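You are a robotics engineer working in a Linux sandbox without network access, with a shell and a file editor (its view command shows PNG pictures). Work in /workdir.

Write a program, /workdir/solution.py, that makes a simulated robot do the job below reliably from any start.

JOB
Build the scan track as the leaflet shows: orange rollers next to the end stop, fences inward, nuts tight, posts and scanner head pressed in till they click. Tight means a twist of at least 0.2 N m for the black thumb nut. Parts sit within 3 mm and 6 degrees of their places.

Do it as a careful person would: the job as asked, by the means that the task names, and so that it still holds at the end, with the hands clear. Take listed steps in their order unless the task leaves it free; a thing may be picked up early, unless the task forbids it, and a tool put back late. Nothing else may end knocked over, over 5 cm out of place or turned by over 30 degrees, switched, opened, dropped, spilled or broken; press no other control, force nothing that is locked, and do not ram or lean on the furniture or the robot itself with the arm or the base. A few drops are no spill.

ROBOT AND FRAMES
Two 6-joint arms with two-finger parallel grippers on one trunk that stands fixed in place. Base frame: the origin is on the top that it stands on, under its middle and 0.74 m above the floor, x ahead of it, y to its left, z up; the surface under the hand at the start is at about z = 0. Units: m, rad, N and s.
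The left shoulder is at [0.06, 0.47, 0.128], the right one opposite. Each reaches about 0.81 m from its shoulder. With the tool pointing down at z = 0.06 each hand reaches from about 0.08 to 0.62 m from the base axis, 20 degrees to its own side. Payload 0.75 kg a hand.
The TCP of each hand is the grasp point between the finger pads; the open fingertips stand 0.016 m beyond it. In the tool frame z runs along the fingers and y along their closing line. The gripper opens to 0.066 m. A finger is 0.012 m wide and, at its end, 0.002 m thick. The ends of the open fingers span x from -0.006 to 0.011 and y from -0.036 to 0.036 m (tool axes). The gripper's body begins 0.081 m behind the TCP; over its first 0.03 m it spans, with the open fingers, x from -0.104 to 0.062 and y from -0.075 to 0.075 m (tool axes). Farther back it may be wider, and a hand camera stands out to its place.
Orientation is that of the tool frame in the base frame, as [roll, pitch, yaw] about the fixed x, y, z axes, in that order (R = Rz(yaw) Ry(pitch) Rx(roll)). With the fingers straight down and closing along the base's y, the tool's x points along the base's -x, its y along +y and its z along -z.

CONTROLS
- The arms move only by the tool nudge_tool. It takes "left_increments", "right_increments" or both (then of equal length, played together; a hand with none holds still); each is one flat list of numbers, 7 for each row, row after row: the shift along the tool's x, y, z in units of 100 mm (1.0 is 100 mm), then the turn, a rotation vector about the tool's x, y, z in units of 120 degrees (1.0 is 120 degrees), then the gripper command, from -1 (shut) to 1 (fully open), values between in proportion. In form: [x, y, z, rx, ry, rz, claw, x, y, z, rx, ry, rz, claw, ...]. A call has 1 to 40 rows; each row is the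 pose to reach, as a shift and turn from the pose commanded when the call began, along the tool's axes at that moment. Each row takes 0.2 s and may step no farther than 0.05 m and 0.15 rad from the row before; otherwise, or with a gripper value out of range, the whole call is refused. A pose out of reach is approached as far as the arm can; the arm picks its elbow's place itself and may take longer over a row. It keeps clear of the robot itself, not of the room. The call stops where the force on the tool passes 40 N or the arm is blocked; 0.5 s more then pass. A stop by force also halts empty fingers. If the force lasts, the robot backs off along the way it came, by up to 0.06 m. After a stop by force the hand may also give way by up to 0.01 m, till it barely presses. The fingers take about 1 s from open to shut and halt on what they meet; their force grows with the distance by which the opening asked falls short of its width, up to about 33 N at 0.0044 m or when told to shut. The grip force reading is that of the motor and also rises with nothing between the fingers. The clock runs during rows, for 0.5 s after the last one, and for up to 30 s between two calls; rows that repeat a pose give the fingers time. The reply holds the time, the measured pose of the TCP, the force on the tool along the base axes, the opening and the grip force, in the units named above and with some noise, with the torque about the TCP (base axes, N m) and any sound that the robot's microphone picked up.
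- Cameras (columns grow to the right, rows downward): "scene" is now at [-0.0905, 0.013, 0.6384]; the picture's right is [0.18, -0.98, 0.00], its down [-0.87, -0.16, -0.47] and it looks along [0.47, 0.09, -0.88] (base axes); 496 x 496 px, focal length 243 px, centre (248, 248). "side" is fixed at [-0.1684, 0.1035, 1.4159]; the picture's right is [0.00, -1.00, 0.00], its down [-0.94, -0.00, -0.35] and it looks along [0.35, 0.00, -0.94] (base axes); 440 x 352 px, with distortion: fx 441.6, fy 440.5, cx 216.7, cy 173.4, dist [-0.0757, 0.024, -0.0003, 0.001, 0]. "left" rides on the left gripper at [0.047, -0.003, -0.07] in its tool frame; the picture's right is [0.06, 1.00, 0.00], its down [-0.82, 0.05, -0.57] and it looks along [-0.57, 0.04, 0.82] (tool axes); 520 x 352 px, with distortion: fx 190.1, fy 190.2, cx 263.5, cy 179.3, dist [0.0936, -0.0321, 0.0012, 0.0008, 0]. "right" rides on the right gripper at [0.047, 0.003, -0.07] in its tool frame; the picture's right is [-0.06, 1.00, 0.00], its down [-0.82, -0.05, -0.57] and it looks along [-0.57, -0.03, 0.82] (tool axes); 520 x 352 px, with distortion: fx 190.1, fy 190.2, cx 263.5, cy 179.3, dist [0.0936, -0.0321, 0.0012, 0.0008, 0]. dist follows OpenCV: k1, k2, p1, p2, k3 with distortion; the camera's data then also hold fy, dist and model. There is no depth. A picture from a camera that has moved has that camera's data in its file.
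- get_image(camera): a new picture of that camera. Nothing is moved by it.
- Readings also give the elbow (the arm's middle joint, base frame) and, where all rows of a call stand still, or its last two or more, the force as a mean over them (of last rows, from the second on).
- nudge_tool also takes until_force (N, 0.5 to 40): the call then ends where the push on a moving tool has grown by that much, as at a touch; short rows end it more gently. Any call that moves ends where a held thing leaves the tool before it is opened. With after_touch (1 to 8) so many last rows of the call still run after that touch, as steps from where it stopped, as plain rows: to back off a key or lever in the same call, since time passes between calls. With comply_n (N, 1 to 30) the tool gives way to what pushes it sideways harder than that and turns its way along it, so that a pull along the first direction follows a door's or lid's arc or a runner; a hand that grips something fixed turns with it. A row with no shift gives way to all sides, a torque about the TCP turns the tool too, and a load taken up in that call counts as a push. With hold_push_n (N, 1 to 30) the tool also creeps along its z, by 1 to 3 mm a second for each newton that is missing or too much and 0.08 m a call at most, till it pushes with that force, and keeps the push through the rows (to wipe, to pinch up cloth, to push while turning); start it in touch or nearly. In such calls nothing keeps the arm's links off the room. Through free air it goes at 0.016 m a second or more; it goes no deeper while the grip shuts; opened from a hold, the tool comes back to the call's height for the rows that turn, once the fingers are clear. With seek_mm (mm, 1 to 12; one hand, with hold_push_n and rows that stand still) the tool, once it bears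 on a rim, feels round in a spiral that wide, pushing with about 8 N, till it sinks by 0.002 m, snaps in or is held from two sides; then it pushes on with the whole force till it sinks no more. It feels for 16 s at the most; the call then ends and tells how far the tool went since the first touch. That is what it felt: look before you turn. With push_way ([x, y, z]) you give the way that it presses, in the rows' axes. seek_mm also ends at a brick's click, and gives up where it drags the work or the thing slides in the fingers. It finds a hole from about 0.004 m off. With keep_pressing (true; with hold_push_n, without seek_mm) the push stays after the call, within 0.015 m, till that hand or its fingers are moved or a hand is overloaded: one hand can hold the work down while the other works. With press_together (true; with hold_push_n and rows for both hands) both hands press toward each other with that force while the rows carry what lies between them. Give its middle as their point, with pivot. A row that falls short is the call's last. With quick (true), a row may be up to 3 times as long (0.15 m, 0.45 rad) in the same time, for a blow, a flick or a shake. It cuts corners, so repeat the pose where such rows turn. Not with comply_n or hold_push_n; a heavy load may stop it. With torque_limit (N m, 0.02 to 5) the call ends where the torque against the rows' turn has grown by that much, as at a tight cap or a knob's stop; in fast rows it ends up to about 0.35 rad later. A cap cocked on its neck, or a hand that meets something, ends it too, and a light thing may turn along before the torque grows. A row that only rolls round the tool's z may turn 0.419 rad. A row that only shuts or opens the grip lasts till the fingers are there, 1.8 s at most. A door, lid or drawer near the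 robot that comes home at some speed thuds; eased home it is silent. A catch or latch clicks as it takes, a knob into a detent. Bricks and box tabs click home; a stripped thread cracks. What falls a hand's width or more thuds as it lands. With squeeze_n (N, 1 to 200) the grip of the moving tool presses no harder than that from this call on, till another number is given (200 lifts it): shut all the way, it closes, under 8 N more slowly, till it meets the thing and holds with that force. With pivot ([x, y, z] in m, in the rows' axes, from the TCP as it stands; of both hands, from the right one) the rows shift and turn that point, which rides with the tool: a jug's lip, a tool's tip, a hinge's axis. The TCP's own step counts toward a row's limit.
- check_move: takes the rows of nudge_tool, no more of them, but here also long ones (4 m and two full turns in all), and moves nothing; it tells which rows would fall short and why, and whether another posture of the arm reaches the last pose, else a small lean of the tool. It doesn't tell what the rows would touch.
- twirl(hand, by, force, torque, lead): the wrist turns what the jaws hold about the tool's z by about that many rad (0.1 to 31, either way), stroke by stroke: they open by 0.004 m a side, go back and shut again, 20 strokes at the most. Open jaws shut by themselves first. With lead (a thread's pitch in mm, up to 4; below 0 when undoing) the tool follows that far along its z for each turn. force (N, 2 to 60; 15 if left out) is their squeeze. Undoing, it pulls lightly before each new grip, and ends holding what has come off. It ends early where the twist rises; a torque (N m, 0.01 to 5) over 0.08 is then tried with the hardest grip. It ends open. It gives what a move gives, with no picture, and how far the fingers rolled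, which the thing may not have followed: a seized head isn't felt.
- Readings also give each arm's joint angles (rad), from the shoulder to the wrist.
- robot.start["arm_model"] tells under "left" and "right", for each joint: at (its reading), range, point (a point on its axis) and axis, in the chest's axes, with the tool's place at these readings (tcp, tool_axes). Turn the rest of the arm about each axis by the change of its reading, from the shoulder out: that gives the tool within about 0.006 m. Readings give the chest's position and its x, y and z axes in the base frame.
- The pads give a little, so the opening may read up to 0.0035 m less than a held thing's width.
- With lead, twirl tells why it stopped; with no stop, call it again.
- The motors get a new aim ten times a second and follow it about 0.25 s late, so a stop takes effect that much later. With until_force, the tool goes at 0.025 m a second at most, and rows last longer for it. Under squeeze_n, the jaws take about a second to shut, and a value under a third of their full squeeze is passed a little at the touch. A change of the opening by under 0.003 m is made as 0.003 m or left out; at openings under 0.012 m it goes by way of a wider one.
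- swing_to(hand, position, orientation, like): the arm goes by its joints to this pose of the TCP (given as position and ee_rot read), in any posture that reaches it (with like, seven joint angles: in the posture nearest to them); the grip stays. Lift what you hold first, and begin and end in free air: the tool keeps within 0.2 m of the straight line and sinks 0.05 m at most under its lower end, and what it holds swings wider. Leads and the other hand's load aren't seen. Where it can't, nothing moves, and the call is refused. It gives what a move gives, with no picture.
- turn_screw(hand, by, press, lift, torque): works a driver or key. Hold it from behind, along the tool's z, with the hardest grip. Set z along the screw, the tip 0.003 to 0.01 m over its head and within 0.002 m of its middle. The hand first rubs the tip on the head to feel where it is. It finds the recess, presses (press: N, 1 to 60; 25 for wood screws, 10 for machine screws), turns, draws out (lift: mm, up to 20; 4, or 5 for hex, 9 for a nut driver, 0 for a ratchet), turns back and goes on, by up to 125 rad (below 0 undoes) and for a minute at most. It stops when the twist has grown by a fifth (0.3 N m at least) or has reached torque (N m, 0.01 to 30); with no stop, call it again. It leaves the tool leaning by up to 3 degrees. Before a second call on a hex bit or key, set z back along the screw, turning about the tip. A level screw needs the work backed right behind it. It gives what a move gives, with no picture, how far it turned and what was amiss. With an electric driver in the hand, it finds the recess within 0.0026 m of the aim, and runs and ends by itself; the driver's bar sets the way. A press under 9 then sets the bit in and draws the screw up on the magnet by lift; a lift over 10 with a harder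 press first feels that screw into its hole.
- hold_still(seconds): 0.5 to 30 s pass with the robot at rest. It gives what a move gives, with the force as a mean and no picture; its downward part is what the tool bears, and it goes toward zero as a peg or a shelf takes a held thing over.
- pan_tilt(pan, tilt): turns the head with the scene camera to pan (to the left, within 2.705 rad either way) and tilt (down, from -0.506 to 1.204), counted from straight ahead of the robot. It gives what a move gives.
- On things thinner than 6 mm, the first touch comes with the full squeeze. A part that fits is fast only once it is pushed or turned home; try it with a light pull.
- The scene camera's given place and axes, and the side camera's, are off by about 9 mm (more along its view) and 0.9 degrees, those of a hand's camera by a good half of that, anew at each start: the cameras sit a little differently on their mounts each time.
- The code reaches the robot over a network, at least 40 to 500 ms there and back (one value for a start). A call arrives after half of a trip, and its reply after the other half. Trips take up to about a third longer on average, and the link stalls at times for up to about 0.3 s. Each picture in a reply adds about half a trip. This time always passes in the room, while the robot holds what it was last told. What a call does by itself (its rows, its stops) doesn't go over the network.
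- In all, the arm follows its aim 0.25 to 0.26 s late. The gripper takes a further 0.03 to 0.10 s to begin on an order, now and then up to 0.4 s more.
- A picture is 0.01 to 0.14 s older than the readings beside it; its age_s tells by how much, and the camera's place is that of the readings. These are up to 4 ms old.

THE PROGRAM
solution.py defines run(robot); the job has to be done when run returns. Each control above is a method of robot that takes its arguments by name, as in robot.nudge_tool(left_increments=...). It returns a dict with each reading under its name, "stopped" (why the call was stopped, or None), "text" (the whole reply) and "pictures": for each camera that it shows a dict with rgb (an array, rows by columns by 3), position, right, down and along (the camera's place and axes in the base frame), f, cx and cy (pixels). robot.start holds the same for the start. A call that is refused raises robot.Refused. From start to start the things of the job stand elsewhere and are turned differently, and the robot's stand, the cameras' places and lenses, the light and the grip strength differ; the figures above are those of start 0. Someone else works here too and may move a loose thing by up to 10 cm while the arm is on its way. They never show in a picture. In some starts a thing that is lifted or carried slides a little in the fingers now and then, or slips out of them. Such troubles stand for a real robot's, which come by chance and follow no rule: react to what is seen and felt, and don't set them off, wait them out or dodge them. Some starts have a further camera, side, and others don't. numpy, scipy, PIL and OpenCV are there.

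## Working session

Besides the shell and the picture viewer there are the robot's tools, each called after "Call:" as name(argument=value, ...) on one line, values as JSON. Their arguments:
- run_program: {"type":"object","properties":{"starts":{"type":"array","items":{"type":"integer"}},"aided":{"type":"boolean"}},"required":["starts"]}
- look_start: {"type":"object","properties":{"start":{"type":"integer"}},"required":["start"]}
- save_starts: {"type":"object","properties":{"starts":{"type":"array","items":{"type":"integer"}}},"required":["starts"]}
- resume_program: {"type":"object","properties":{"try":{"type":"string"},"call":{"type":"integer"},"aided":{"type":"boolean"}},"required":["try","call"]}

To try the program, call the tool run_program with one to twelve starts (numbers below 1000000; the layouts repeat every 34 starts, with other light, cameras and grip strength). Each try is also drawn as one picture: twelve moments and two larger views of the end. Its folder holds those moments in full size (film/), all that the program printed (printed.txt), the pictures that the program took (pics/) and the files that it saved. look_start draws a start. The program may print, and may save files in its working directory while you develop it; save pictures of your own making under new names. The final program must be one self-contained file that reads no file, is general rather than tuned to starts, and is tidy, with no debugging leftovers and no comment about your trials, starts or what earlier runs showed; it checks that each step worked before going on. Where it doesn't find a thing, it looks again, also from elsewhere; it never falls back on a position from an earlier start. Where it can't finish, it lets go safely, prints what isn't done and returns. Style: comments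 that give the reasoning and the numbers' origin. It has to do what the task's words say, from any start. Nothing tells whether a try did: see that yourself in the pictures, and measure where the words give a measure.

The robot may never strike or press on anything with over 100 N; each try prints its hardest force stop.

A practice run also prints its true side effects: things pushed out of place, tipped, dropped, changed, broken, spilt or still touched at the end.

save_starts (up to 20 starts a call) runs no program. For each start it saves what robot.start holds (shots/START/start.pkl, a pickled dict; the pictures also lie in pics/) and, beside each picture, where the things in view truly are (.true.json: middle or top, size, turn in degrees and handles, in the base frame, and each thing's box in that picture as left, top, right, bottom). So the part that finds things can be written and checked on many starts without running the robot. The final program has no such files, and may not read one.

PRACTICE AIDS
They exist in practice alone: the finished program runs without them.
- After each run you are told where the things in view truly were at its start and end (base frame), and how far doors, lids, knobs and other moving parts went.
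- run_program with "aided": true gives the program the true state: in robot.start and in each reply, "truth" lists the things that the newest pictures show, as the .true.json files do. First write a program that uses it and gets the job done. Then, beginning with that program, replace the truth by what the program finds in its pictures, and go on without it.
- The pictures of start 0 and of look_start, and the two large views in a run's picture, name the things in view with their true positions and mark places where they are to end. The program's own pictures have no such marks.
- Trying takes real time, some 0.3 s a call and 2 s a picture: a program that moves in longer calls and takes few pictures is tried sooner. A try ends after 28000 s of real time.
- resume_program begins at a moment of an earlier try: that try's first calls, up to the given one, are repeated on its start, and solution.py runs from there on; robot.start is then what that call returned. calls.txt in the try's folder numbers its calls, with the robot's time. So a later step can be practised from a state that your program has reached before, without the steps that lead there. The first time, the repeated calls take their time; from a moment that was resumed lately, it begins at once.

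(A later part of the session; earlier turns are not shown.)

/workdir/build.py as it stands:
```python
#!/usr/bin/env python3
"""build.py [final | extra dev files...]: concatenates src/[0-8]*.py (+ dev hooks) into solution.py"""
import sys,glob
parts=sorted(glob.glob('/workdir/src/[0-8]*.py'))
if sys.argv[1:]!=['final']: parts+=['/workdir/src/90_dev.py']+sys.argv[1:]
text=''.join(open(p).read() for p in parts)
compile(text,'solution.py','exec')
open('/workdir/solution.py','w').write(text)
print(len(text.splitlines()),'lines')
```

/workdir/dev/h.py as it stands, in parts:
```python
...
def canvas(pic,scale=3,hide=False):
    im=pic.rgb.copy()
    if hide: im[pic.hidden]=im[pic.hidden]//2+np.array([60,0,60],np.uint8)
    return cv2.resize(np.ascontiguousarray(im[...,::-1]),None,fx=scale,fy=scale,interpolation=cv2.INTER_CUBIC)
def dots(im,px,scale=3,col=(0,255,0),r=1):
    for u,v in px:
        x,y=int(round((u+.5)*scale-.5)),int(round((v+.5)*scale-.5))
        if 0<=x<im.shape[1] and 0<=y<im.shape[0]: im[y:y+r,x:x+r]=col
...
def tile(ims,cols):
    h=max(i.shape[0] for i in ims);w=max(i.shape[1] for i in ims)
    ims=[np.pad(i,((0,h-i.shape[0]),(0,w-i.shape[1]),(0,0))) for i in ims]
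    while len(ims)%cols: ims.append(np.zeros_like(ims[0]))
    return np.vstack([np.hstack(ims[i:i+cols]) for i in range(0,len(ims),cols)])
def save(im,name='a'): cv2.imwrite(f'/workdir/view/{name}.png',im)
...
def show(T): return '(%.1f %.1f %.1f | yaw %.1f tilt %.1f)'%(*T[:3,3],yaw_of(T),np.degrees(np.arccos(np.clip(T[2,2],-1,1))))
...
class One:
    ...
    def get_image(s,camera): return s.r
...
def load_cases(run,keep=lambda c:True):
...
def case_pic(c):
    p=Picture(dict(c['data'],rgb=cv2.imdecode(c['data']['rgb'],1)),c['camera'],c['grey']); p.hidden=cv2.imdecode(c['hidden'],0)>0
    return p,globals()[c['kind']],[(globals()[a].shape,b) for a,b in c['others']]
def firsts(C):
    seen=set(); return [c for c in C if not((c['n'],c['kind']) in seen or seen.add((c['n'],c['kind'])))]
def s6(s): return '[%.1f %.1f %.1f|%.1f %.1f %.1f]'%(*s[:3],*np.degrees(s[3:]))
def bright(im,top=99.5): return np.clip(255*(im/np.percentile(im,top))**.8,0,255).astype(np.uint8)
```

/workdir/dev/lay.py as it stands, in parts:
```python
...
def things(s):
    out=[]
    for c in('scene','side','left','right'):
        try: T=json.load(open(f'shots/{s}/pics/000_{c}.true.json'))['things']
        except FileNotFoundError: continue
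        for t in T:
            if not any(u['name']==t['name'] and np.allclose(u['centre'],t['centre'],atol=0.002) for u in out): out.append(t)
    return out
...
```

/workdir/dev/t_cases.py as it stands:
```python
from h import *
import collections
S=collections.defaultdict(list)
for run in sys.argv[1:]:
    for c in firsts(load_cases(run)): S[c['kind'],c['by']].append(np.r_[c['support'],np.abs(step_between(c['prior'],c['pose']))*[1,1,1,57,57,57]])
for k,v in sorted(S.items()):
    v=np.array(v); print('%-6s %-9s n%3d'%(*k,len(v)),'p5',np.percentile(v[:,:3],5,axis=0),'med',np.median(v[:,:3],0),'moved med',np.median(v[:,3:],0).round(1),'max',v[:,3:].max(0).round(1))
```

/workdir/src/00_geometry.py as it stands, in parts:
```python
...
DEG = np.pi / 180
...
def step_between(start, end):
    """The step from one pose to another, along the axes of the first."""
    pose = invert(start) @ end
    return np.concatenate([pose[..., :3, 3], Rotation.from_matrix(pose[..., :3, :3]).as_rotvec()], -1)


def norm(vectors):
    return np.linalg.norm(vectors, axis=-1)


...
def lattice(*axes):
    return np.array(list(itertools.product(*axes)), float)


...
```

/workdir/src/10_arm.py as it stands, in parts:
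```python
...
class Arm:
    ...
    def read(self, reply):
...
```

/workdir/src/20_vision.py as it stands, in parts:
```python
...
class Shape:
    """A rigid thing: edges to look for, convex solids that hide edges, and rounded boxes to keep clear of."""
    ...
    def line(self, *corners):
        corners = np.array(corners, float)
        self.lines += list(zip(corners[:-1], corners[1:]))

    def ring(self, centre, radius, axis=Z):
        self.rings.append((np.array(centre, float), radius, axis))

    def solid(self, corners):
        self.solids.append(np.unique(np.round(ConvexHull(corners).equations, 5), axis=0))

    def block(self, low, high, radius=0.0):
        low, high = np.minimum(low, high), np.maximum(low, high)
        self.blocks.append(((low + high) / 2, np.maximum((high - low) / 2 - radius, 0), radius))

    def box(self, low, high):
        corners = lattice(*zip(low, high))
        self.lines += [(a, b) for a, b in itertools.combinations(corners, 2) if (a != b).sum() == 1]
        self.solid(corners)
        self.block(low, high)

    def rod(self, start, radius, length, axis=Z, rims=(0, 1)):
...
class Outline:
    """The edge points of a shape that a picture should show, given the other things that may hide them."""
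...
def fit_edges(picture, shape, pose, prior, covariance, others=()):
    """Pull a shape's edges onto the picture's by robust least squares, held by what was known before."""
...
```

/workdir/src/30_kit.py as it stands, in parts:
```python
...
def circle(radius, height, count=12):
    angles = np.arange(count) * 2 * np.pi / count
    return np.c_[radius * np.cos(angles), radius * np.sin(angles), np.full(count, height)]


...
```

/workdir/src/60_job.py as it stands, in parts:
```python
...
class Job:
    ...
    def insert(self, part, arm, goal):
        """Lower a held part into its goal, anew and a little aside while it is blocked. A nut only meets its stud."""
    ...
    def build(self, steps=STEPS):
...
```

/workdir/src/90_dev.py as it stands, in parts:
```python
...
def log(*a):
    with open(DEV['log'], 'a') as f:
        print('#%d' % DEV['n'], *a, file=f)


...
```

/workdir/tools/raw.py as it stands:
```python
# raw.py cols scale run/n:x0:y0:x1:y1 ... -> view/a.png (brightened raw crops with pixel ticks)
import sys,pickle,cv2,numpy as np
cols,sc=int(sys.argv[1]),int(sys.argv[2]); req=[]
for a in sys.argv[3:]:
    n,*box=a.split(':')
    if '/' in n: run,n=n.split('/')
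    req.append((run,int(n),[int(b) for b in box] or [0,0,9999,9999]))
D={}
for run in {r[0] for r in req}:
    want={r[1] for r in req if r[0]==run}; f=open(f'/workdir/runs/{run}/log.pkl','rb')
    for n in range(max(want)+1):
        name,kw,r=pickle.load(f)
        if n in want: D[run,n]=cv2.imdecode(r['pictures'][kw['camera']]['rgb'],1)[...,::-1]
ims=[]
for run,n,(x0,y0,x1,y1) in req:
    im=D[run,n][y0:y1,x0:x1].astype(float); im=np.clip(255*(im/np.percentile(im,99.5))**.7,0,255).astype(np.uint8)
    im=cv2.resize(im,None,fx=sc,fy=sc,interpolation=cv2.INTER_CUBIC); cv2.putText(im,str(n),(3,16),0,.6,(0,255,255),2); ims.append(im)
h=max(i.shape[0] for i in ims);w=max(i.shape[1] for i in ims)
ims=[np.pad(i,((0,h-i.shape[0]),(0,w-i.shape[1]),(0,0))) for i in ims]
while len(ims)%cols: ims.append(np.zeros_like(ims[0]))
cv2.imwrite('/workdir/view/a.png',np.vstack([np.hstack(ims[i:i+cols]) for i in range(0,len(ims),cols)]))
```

View /workdir/view/a.png

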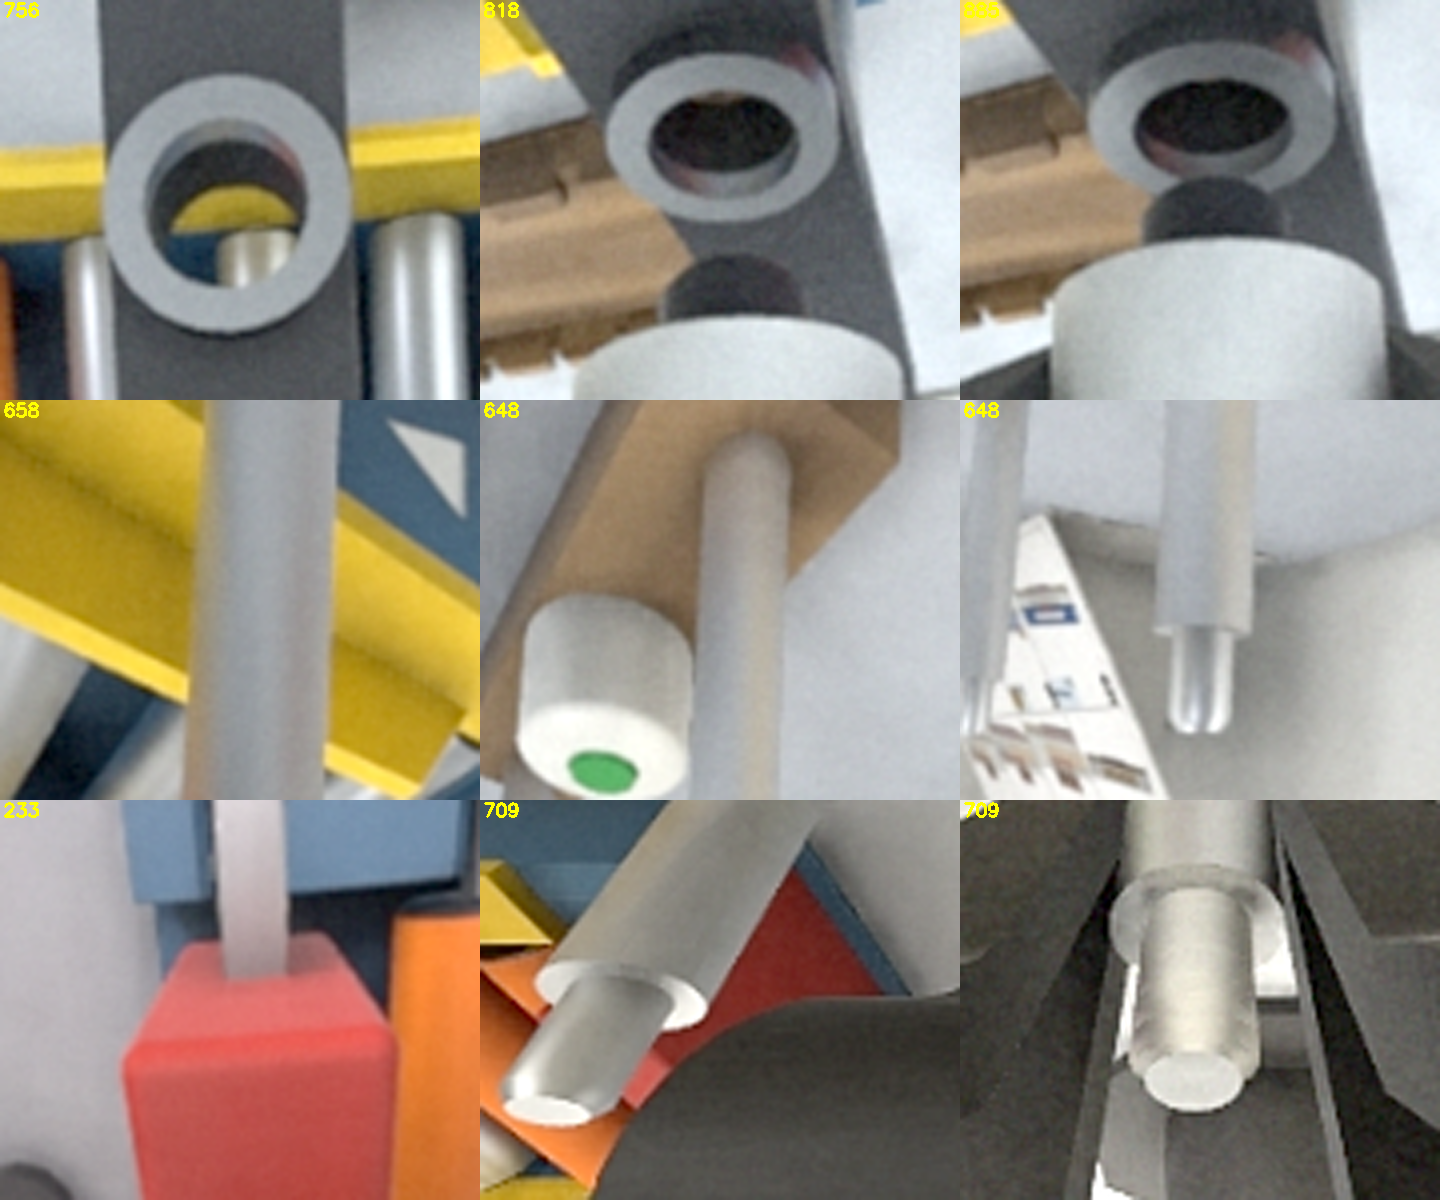

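```bash
cd /workdir && python3 -c "
import sys; sys.path.insert(0,'dev')
from lay import things
for t in things(0):
    if t['name'] in('arch beam','end stop','black thumb nut','guide rail'): print(t['name'],t['size'],t['foot_top_z'])" | sort -u
cat > dev/t_shape.py <<'EOF'
from h import *
def optimise(build,params,C,steps=(1.0,0.5,0.25),fixed=()):
    P=[case_pic(c) for c in C]; poses=[c['pose'] for c in C]
    for (p,_,_),c in zip(P,C): p.maps={}
    def ev(par,update=False):
        sh=build(**par); tot=[]
        for i,((pic,k,others),c) in enumerate(zip(P,C)):
            f=fit_edges(pic,sh,poses[i],c['prior'],c['covariance'],others); s=step_between(c['prior'],f.pose)
            tot.append(f.support.mean()-0.003*s@np.linalg.inv(c['covariance'])@s)
            if update: poses[i]=f.pose
        return np.mean(tot)
    best=ev(params,True); print('start %.3f'%best)
    for st in steps:
        for _ in range(2):
            for k in params:
                if k in fixed: continue
                for d in(st,-st):
                    moved=False
                    while True:
                        q=dict(params); q[k]+=d; v=ev(q)
                        if v>best+2e-4: best,params,moved=v,q,True
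                        else: break
                    if moved: break
            best=ev(params,True)
        print(st,'%.3f'%best,params,flush=True)
    sh=build(**params); ims=[]
    for (pic,k,others),c,pose in zip(P,C,poses):
        f=fit_edges(pic,sh,pose,c['prior'],c['covariance'],others); print(c['run'],c['n'],c['by'],show(f.pose),s6(step_between(c['prior'],f.pose)),f.support)
        im=bright(canvas(pic,2)); dots(im,Outline(pic,sh,f.pose,others).pixels,2,(0,255,0),1); ims.append(im[:,340:700])
    save(tile(ims[:8],4))
runs=['015_start0','015_start2','015_start5','015_start8']
def cs(kind,ok=lambda c:True): return [c for r in runs for c in firsts(load_cases(r,lambda c:c['kind']==kind)) if ok(c)]
def beam(L,w,t,R,H,r,h):
    s=Shape(); s.box((-L,-w,0),(L,w,t)); s.rod((0,0,t),R,H-t); s.ring((0,0,H),r)
    for x in(-106,106): s.ring((x,0,t),h)
    return s
def head(R,H,top,lamp,lh,sr,sl):
    s=Shape(); s.rod((0,0,0),R,H-(R-top),rims=(0,)); s.ring((0,0,H),top); s.solid(circle(top,H,16).tolist()+circle(R*.99,H-(R-top),16).tolist()); s.rod((0,0,H),lamp,lh,rims=(1,)); s.rod((0,0,-sl),sr,sl,rims=(0,)); return s
def stop(w,L,H,c,tw,tL,tH,t0):
    s=Shape()
    s.line(*[(x*(w),y*(L-c),H-c) for x,y in((1,1),(1,-1))]); s.line(*[(x*(w),y*(L-c),H-c) for x,y in((-1,1),(-1,-1))])
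    for y in(1,-1):
        s.line((w-c,y*L,H-c),(c-w,y*L,H-c)); s.line((w-c,y*L,c),(c-w,y*L,c))
        for x in(1,-1): s.line((x*(w-c/2),y*(L-c/2),c),(x*(w-c/2),y*(L-c/2),H-c))
        s.box((-tw,y*L,t0),(tw,y*tL,tH))
    for x in(1,-1): s.line((x*w,L-c,c),(x*w,c-L,c))
    s.solid(lattice((c/2-w,w-c/2),(c/2-L,L-c/2),(c/2,H-c/2)))
    return s
def stop2(w,L,H,z0,tw,tL,tH,t0):
    s=Shape(); s.box((-w,-L,z0),(w,L,H))
    for y in(1,-1): s.box((-tw,y*L,t0),(tw,y*tL,tH))
    return s
def post(R,S,r,T,top,pr,pl):
    s=Shape(); s.rod((0,0,0),R,S); s.rod((0,0,S),r,T-S-(r-top),rims=(0,)); s.ring((0,0,T),top); s.solid(circle(top,T,16).tolist()+circle(r*.99,T-(r-top),16).tolist()); s.rod((0,0,-pl),pr,pl,rims=(0,)); return s
w=sys.argv[1]
if w=='beam': optimise(beam,dict(L=122,w=16,t=10,R=15,H=16,r=10,h=5.5),cs('BEAM',lambda c:c['n'] in(737,740,748,756,801,806)),fixed=('L','w'))
if w=='head': optimise(head,dict(R=21,H=28,top=19,lamp=8.3,lh=1.5,sr=9,sl=17),cs('HEAD',lambda c:c['n'] in(808,811,818,840,863,885)),fixed=('R',))
if w=='stop': optimise(stop2,dict(w=10,L=61.25,H=66,z0=0,tw=3,tL=74.5,tH=38,t0=1.5),cs('STOP',lambda c:c['support'].min()>.1)[::2],fixed=('tL',))
if w=='post': optimise(post,dict(R=8,S=114.5,r=4.8,T=129.5,top=3.5,pr=4.8,pl=15.3),cs('POST',lambda c:c['support'].min()>.26)[::2],fixed=('R',))
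EOF
(timeout 550 python3 dev/t_shape.py stop > /tmp/stop.txt 2>&1 &) ; timeout 500 python3 dev/t_shape.py beam; sleep 20; cat /tmp/stop.txt
```

```text
arch beam [0.244, 0.032, 0.016] [0.0, 0.016]
black thumb nut [0.026, 0.026, 0.013] [0.0, 0.013]
end stop [0.02, 0.149, 0.066] [0.0, 0.066]
guide rail [0.33, 0.024, 0.03] [0.0, 0.03]
start 0.534
1.0 0.560 {'L': 122, 'w': 16, 't': 10.0, 'R': 15, 'H': 18.0, 'r': 10, 'h': 6.5}
0.5 0.607 {'L': 122, 'w': 16, 't': 11.0, 'R': 15.5, 'H': 16.5, 'r': 10, 'h': 6.0}
0.25 0.611 {'L': 122, 'w': 16, 't': 10.75, 'R': 15.5, 'H': 16.5, 'r': 10, 'h': 6.25}
015_start0 737 see_lying (403.6 -199.0 -1.4 | yaw -84.4 tilt 0.2) [1.8 -0.5 -1.3|0.1 -0.2 -0.3] [0.67 0.62 0.67]
015_start0 740 see_lying (403.6 -198.8 -0.7 | yaw -84.4 tilt 1.9) [1.3 -0.3 1.5|-0.2 1.1 -0.1] [0.61 0.59 0.63]
015_start0 748 see_held (247.0 199.1 168.4 | yaw -89.9 tilt 2.3) [-2.8 1.6 -0.9|1.2 -1.6 -0.1] [0.62 0.62 0.67]
015_start0 756 see_held (245.8 197.9 169.7 | yaw -89.8 tilt 1.0) [-2.1 0.3 0.2|0.8 -0.7 -0.1] [0.63 0.62 0.68]
015_start0 801 see_held (246.2 196.7 147.8 | yaw -89.7 tilt 0.3) [-2.3 0.2 0.2|0.4 -0.4 -0.0] [0.59 0.62 0.65]
015_start0 806 see_lying (247.2 196.9 147.2 | yaw -89.9 tilt 0.5) [-0.8 -0.4 1.2|0.1 0.1 -0.2] [0.58 0.54 0.57]
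start 0.469
1.0 0.505 {'w': 10, 'L': 62.25, 'H': 66, 'z0': -1.0, 'tw': 3, 'tL': 74.5, 'tH': 37.0, 't0': 1.5}
0.5 0.517 {'w': 10, 'L': 62.25, 'H': 66, 'z0': -1.0, 'tw': 3.5, 'tL': 74.5, 'tH': 37.5, 't0': 1.5}
0.25 0.528 {'w': 10, 'L': 62.25, 'H': 66, 'z0': -1.0, 'tw': 3.25, 'tL': 74.5, 'tH': 37.5, 't0': 1.75}
015_start0 214 see_lying (571.0 -182.9 -3.6 | yaw 179.3 tilt 0.3) [-1.8 -0.4 -2.8|-0.2 0.1 1.3] [0.61 0.28 0.45]
015_start0 225 see_held (64.6 194.2 72.1 | yaw -0.6 tilt 0.5) [-0.6 -1.3 4.0|-0.4 -0.4 -0.6] [0.6  0.35 0.55]
015_start0 246 see_lying (62.9 196.1 6.3 | yaw -179.8 tilt 0.2) [-0.0 -0.8 0.3|-0.0 -0.1 0.2] [0.6  0.5  0.58]
015_start2 235 see_lying (618.0 -457.7 -2.9 | yaw 4.1 tilt 1.4) [0.1 -0.6 -0.8|0.0 -0.0 -0.0] [0.64 0.31 0.62]
015_start2 257 see_held (309.5 -213.6 6.1 | yaw -98.1 tilt 0.4) [0.4 1.5 2.1|0.5 -0.5 -0.3] [0.58 0.49 0.64]
015_start5 223 see_lying (611.3 -369.3 -1.9 | yaw 16.0 tilt 0.1) [-1.3 -0.5 -1.2|-0.2 0.2 -1.2] [0.62 0.44 0.56]
015_start5 233 see_held (360.3 -121.8 71.2 | yaw -89.5 tilt 0.9) [-0.7 -1.0 -0.6|-0.6 0.2 0.1] [0.62 0.5  0.15]
015_start8 230 see_lying (500.5 -401.5 -1.3 | yaw 64.2 tilt 0.3) [0.4 -0.6 -1.2|0.0 -0.2 -0.2] [0.65 0.51 0.63]
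015_start8 239 see_held (221.8 -212.1 70.2 | yaw -94.3 tilt 2.8) [-0.7 -2.9 2.3|-2.8 0.5 0.1] [0.69 0.49 0.57]
015_start8 259 see_lying (222.3 -212.7 5.5 | yaw -94.4 tilt 0.3) [0.3 0.2 -1.1|-0.1 -0.1 -0.1] [0.7  0.5  0.56]
```

```bash
cd /workdir && python3 - <<'EOF'
p='/workdir/src/20_vision.py'; s=open(p).read()
s=s.replace('''    def box(self, low, high):
        corners = lattice(*zip(low, high))
        self.lines += [(a, b) for a, b in itertools.combinations(corners, 2) if (a != b).sum() == 1]
        self.solid(corners)
        self.block(low, high)
''','''    def box(self, low, high, radius=0.0):
        """Rounded edges show only in the outline, as rods do."""
        corners = lattice(*zip(np.add(low, radius), np.subtract(high, radius)))
        edges = [(a, b) for a, b in itertools.combinations(corners, 2) if (a != b).sum() == 1]
        if radius:
            self.rods += [(a, radius, norm(b - a), (b - a) / norm(b - a)) for a, b in edges]
            ways = np.delete(lattice(*[(-1, 0, 1)] * 3), 13, 0)
            corners = (corners[:, None] + radius * ways / norm(ways)[:, None]).reshape(-1, 3)
        else:
            self.lines += edges
        self.solid(corners)
        self.block(low, high, radius)
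''')
open(p,'w').write(s)
p='/workdir/dev/t_shape.py'; s=open(p).read()
s=s.replace("""def stop2(w,L,H,z0,tw,tL,tH,t0):
    s=Shape(); s.box((-w,-L,z0),(w,L,H))""","""def stop2(w,L,H,z0,tw,tL,tH,t0,r):
    s=Shape(); s.box((-w,-L,z0),(w,L,H),max(r,.3))""")
s=s.replace("dict(w=10,L=61.25,H=66,z0=0,tw=3,tL=74.5,tH=38,t0=1.5)","dict(w=10,L=62.5,H=66,z0=0,tw=3,tL=74.5,tH=37,t0=1,r=2.5)").replace("[::2],fixed=('tL',))","[::2],fixed=('tL','w','H'))")
s=s.replace("save(tile(ims[:8],4))","save(tile(ims[:8],4),sys.argv[1])")
open(p,'w').write(s)
EOF
(timeout 550 python3 dev/t_shape.py stop > /tmp/stop.txt 2>&1 &) ; timeout 500 python3 dev/t_shape.py head;  timeout 400 python3 dev/t_shape.py post; cat /tmp/stop.txt
```

```text
start 0.367
1.0 0.401 {'R': 21, 'H': 29.0, 'top': 19, 'lamp': 8.3, 'lh': 1.5, 'sr': 9, 'sl': 18.0}
0.5 0.422 {'R': 21, 'H': 28.5, 'top': 20.0, 'lamp': 7.800000000000001, 'lh': 2.0, 'sr': 9, 'sl': 18.0}
0.25 0.424 {'R': 21, 'H': 28.5, 'top': 20.25, 'lamp': 7.800000000000001, 'lh': 2.0, 'sr': 9, 'sl': 18.25}
015_start0 808 see_lying (468.2 -181.4 19.8 | yaw -179.2 tilt 0.2) [-1.5 1.6 0.3|0.0 0.0 -0.0] [0.54 0.4  0.35]
015_start0 811 see_lying (468.4 -181.5 20.1 | yaw -179.2 tilt 0.5) [-0.2 -0.1 0.1|-0.2 0.1 -0.0] [0.55 0.43 0.33]
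015_start0 818 see_held (245.2 196.4 199.0 | yaw 76.0 tilt 3.6) [-1.4 1.5 -0.2|0.3 -3.0 0.2] [0.45 0.31 0.42]
015_start0 840 see_held (249.2 200.7 188.1 | yaw 75.2 tilt 3.7) [2.3 0.4 -0.2|0.1 -3.1 0.0] [0.48 0.35 0.44]
015_start0 863 see_held (246.9 197.5 188.6 | yaw 75.5 tilt 3.6) [2.5 0.4 -0.4|0.2 -3.0 0.0] [0.54 0.37 0.46]
015_start0 885 see_held (248.7 200.7 187.2 | yaw 75.2 tilt 2.8) [1.8 -0.4 -0.2|-0.6 -2.7 -0.1] [0.5  0.33 0.46]
start 0.384
1.0 0.397 {'R': 8, 'S': 113.5, 'r': 4.8, 'T': 129.5, 'top': 3.5, 'pr': 3.8, 'pl': 16.3}
0.5 0.404 {'R': 8, 'S': 113.5, 'r': 5.3, 'T': 129.5, 'top': 4.0, 'pr': 3.3, 'pl': 16.8}
0.25 0.422 {'R': 8, 'S': 113.5, 'r': 5.05, 'T': 130.0, 'top': 3.75, 'pr': 3.55, 'pl': 16.55}
015_start0 648 see_lying (467.1 -118.1 21.9 | yaw -179.1 tilt 0.3) [-1.3 0.3 2.1|0.0 -0.2 0.0] [0.47 0.47 0.41]
015_start0 658 see_held (249.9 308.3 72.6 | yaw -59.1 tilt 2.1) [-3.1 0.7 0.2|0.5 2.2 0.1] [0.44 0.5  0.51]
015_start0 675 see_lying (245.8 302.5 33.7 | yaw -179.9 tilt 0.2) [0.7 0.3 0.5|-0.1 -0.1 -0.0] [0.62 0.58 0.41]
015_start0 691 see_lying (468.6 -244.3 19.5 | yaw -179.2 tilt 0.3) [-0.9 2.5 0.3|-0.0 0.1 -0.0] [0.48 0.3  0.27]
015_start0 700 see_held (248.4 90.5 57.8 | yaw 74.3 tilt 1.7) [-0.9 1.1 0.8|-0.1 0.8 -0.0] [0.49 0.58 0.44]
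015_start0 716 see_lying (247.2 90.6 33.5 | yaw -179.8 tilt 0.1) [-0.2 -0.2 2.6|0.4 0.1 0.0] [0.52 0.44 0.35]
015_start0 721 see_lying (246.4 90.8 32.0 | yaw -179.9 tilt 0.1) [-0.3 -1.0 0.7|0.3 0.3 -0.0] [0.39 0.35 0.33]
015_start2 715 see_lying (472.8 -313.3 20.9 | yaw 1.5 tilt 0.2) [2.2 -0.6 0.2|-0.0 -0.2 -0.0] [0.4  0.34 0.37]
015_start2 733 see_held (227.9 -16.6 34.1 | yaw -38.5 tilt 0.4) [1.3 -0.1 -0.2|-0.2 -0.3 -0.0] [0.49 0.55 0.39]
015_start2 740 see_lying (227.6 -16.9 32.5 | yaw -98.1 tilt 0.1) [-0.5 0.6 0.3|0.1 0.1 -0.0] [0.39 0.42 0.34]
015_start8 673 see_lying (372.5 -315.7 20.8 | yaw -179.5 tilt 0.1) [-0.9 -0.8 1.1|-0.1 0.1 -0.0] [0.52 0.45 0.38]
015_start8 688 see_lying (372.4 -439.8 21.1 | yaw -179.5 tilt 0.3) [-0.4 -0.1 1.4|-0.2 -0.0 0.0] [0.47 0.39 0.32]
015_start8 717 see_held (363.2 -442.3 51.3 | yaw -179.5 tilt 7.6) [8.4 0.3 2.8|0.3 -7.1 -0.0] [0.44 0.57 0.39]
015_start8 733 see_lying (373.4 -440.3 21.2 | yaw -179.5 tilt 0.3) [-0.9 0.6 0.6|-0.1 0.0 -0.0] [0.45 0.31 0.27]
start 0.529
1.0 0.533 {'w': 10, 'L': 62.5, 'H': 66, 'z0': -1.0, 'tw': 3, 'tL': 74.5, 'tH': 37, 't0': 2.0, 'r': 2.5}
0.5 0.549 {'w': 10, 'L': 62.0, 'H': 66, 'z0': -2.0, 'tw': 3, 'tL': 74.5, 'tH': 36.5, 't0': 2.5, 'r': 2.5}
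0.25 0.550 {'w': 10, 'L': 62.0, 'H': 66, 'z0': -2.0, 'tw': 3.25, 'tL': 74.5, 'tH': 36.25, 't0': 2.5, 'r': 2.5}
015_start0 214 see_lying (571.0 -184.1 -1.9 | yaw 179.3 tilt 0.3) [-1.8 0.9 -1.1|-0.2 0.1 1.3] [0.63 0.42 0.49]
015_start0 225 see_held (64.6 193.1 73.6 | yaw -0.7 tilt 0.8) [-0.6 -2.4 5.5|-1.0 -0.2 -0.7] [0.56 0.3  0.56]
015_start0 246 see_lying (63.0 195.7 7.8 | yaw -179.8 tilt 0.1) [-0.2 -0.4 1.8|0.0 0.0 0.2] [0.6  0.62 0.62]
015_start2 235 see_lying (618.0 -457.6 -1.2 | yaw 4.1 tilt 1.0) [0.1 -0.6 0.9|0.4 -0.0 -0.0] [0.67 0.51 0.64]
015_start2 257 see_held (307.5 -213.1 8.2 | yaw -98.1 tilt 0.1) [0.2 -0.5 4.2|0.2 -0.3 -0.3] [0.61 0.5  0.63]
015_start5 223 see_lying (611.3 -369.1 -0.3 | yaw 16.0 tilt 0.1) [-1.2 -0.3 0.3|-0.1 0.2 -1.2] [0.64 0.44 0.48]
015_start5 233 see_held (360.2 -121.8 73.6 | yaw -89.5 tilt 0.9) [-0.7 -1.1 1.8|-0.5 0.2 0.1] [0.62 0.38 0.43]
015_start8 230 see_lying (500.2 -401.3 0.5 | yaw 64.2 tilt 0.3) [0.4 -0.3 0.6|0.0 -0.2 -0.2] [0.66 0.56 0.57]
015_start8 239 see_held (221.2 -212.1 72.0 | yaw -94.4 tilt 3.2) [-0.6 -3.5 4.1|-3.2 0.5 0.1] [0.7  0.61 0.57]
015_start8 259 see_lying (222.4 -212.8 7.0 | yaw -94.4 tilt 0.1) [0.4 0.4 0.3|0.0 -0.2 -0.1] [0.69 0.53 0.55]
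```

```bash
cd /workdir && python3 -c "
import cv2,numpy as np
a=cv2.imread('view/post.png');b=cv2.imread('view/head.png');c=cv2.imread('view/stop.png')
cv2.imwrite('view/a.png',np.vstack([a[:620],b[80:520],c[:600]]))"
```

```text
(no output)
```

View /workdir/view/a.png

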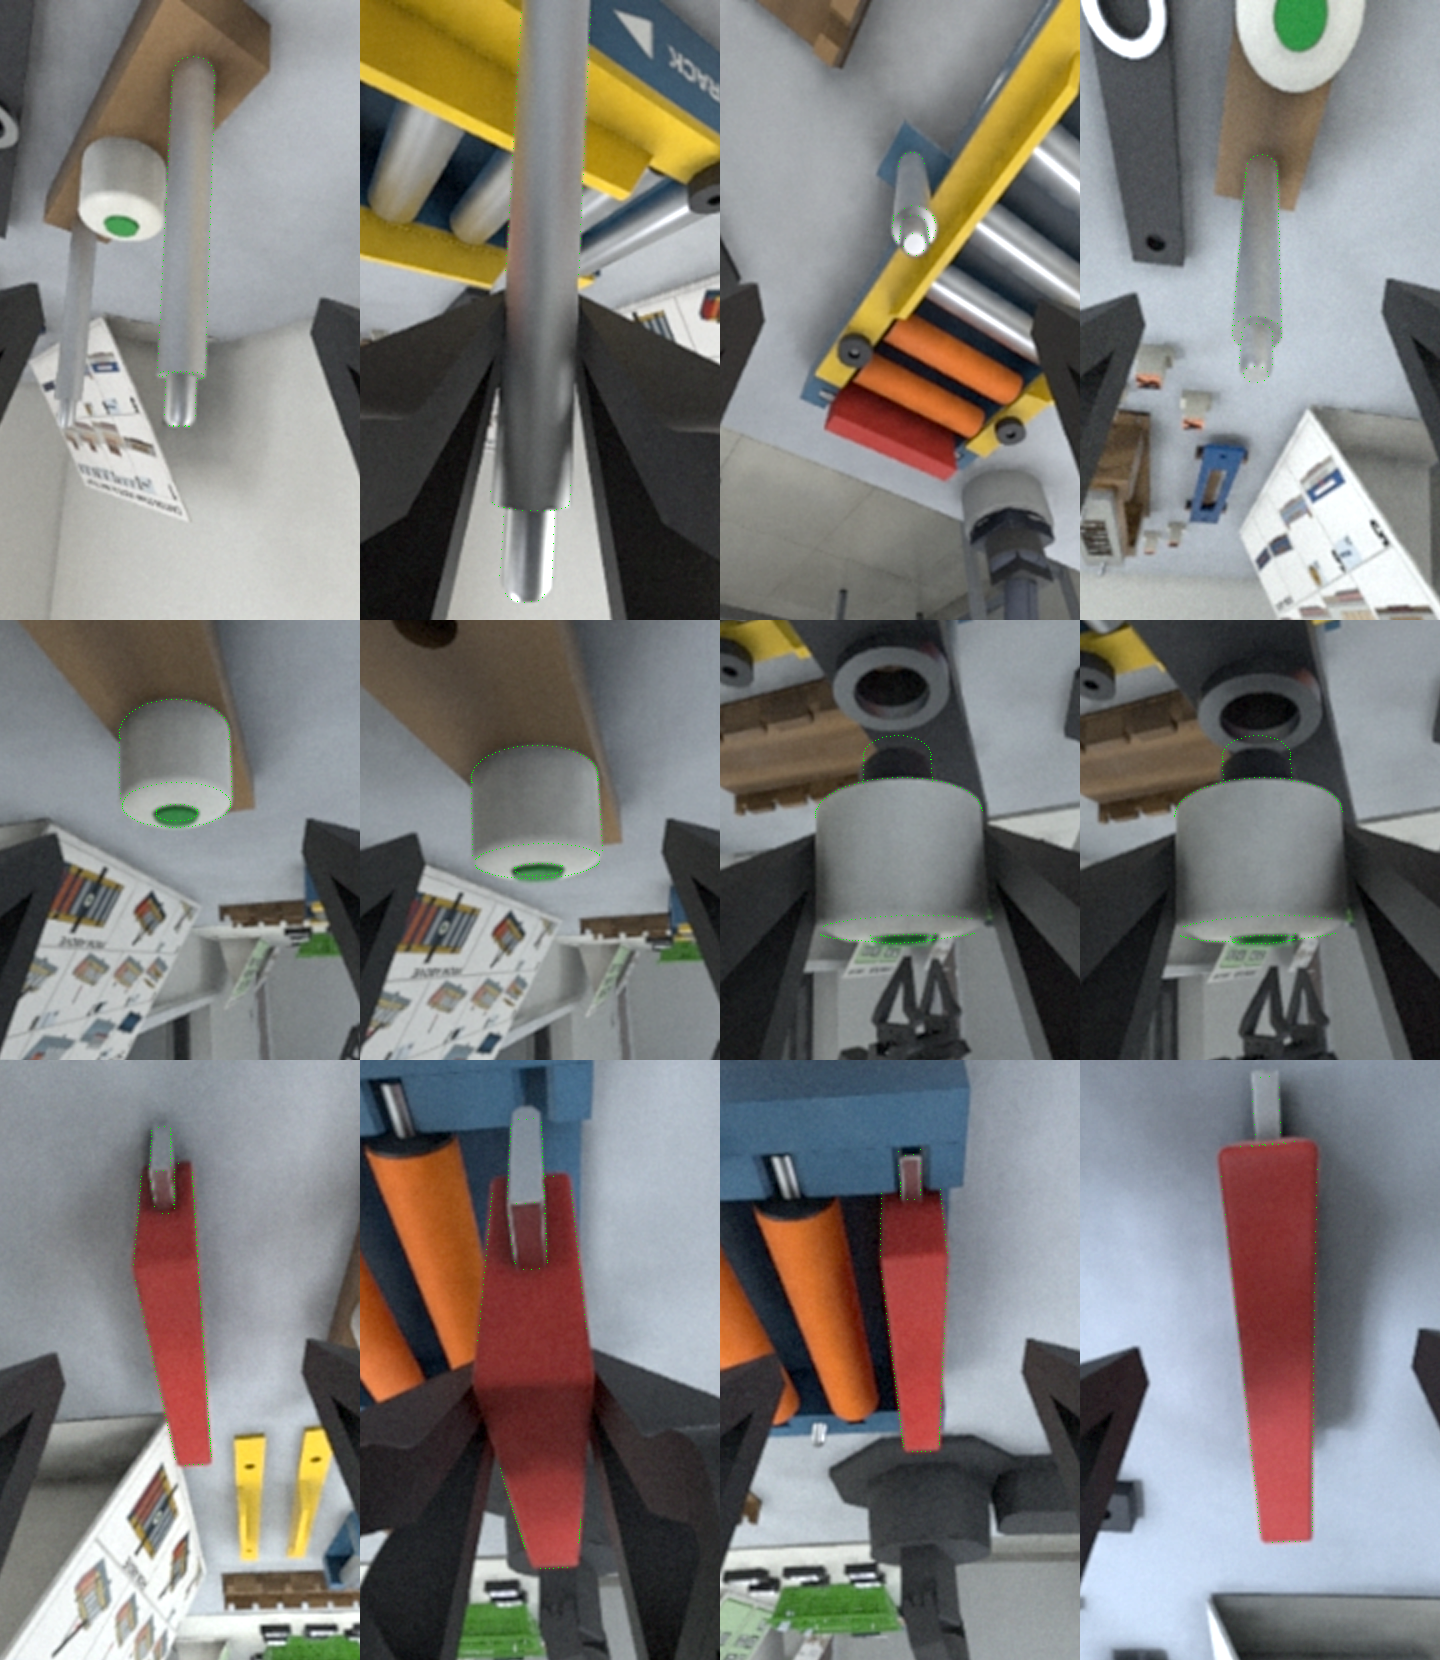

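```bash
cd /workdir
cat > dev/e_tight.py <<'EOF'


def experiment(robot):
    def nut():
        r = robot.get_image(camera='left')
        t = [t for t in r['truth'] if 'nut' in t['name'] and t['centre'][2] > 0.04]
        return [(x['yaw'], x['centre']) for x in t]
    def roll(a, grip=-1):
        r = robot.nudge_tool(left_increments=[0, 0, 0, 0, 0, a / (120 * DEG), grip] * 2)
        R = Rotation.from_euler('xyz', r['left_ee_rot']).as_matrix()
        log('roll %.2f q %.3f twist %.2f gap %.1f' % (a, r['left_joint angles'][-1], -np.dot(r['left_torque'], R[:, 2]), 1000 * r['left_finger_gap']), nut())
    log(nut())
    for _ in range(16):
        roll(0.035)
    for _ in range(12):
        roll(-0.03)
EOF
python3 build.py dev/e_tight.py; sed -n '394,397p' runs/015_start8/calls.txt | cut -c1-120
```

```text
1926 lines
394 641.4 s nudge_tool
395 649.2 s nudge_tool
396 650.2 s nudge_tool
397 651.3 s nudge_tool
```

Call:
resume_program(try="015_start8", call=395, aided=true)

```text
start 8: the program ran to its end; ended at 685 s after 57 calls; force stops 0; side effects: track nut2 is still touched; picture: runs/016_start8/film.png
truly, at the start (base frame, m): track frame middle [0.233, -0.047, 0.03], turned -94.0 degrees; steel roller middle [0.178, 0.24, 0.024], turned -180.0 degrees; steel roller middle [0.268, 0.24, 0.024], turned 0.0 degrees; steel roller middle [0.316, 0.24, 0.024], turned -180.0 degrees; steel roller middle [0.406, 0.24, 0.024], turned 0.0 degrees; steel roller middle [0.454, 0.24, 0.024], turned -180.0 degrees; brake roller middle [0.222, 0.24, 0.024], turned 0.0 degrees; brake roller middle [0.36, 0.24, 0.024], turned 0.0 degrees; end stop middle [0.498, -0.404, 0.033], turned 64.0 degrees; guide rail middle [0.406, -0.061, 0.015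], turned -93.0 degrees; guide rail middle [0.462, -0.03, 0.015], turned -91.0 degrees; arch beam middle [0.343, -0.537, 0.008], turned -177.0 degrees; black thumb nut middle [0.024, -0.299, 0.007], turned 82.0 degrees; black thumb nut middle [0.135, -0.293, 0.007], turned -162.0 degrees; black thumb nut middle [0.213, -0.3, 0.007], turned -171.0 degrees; black thumb nut middle [0.305, -0.349, 0.007], turned 102.0 degrees
truly, at the end (base frame, m): track frame middle [0.232, -0.046, 0.03], turned -94.0 degrees; steel roller middle [0.23, -0.08, 0.038], turned -94.0 degrees; steel roller middle [0.24, 0.065, 0.038], turned 86.0 degrees; steel roller middle [0.243, 0.112, 0.038], turned -94.0 degrees; steel roller middle [0.233, -0.032, 0.038], turned 86.0 degrees; steel roller middle [0.236, 0.017, 0.038], turned -94.0 degrees; brake roller middle [0.223, -0.176, 0.038], turned -94.0 degrees; brake roller middle [0.226, -0.128, 0.038], turned 86.0 degrees; end stop middle [0.22, -0.215, 0.04], turned 86.0 degrees; guide rail middle [0.157, -0.026, 0.06], turned -94.0 degrees; guide rail middle [0.31, -0.036, 0.06], turned 86.0 degrees; arch beam middle [0.343, -0.537, 0.008], turned -177.0 degrees; black thumb nut middle [0.024, -0.299, 0.007], turned 82.0 degrees; black thumb nut middle [0.135, -0.293, 0.007], turned -162.0 degrees; black thumb nut middle [0.318, 0.083, 0.058], turned -36.0 degrees; black thumb nut middle [0.305, -0.349, 0.007], turned 102.0 degrees
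```

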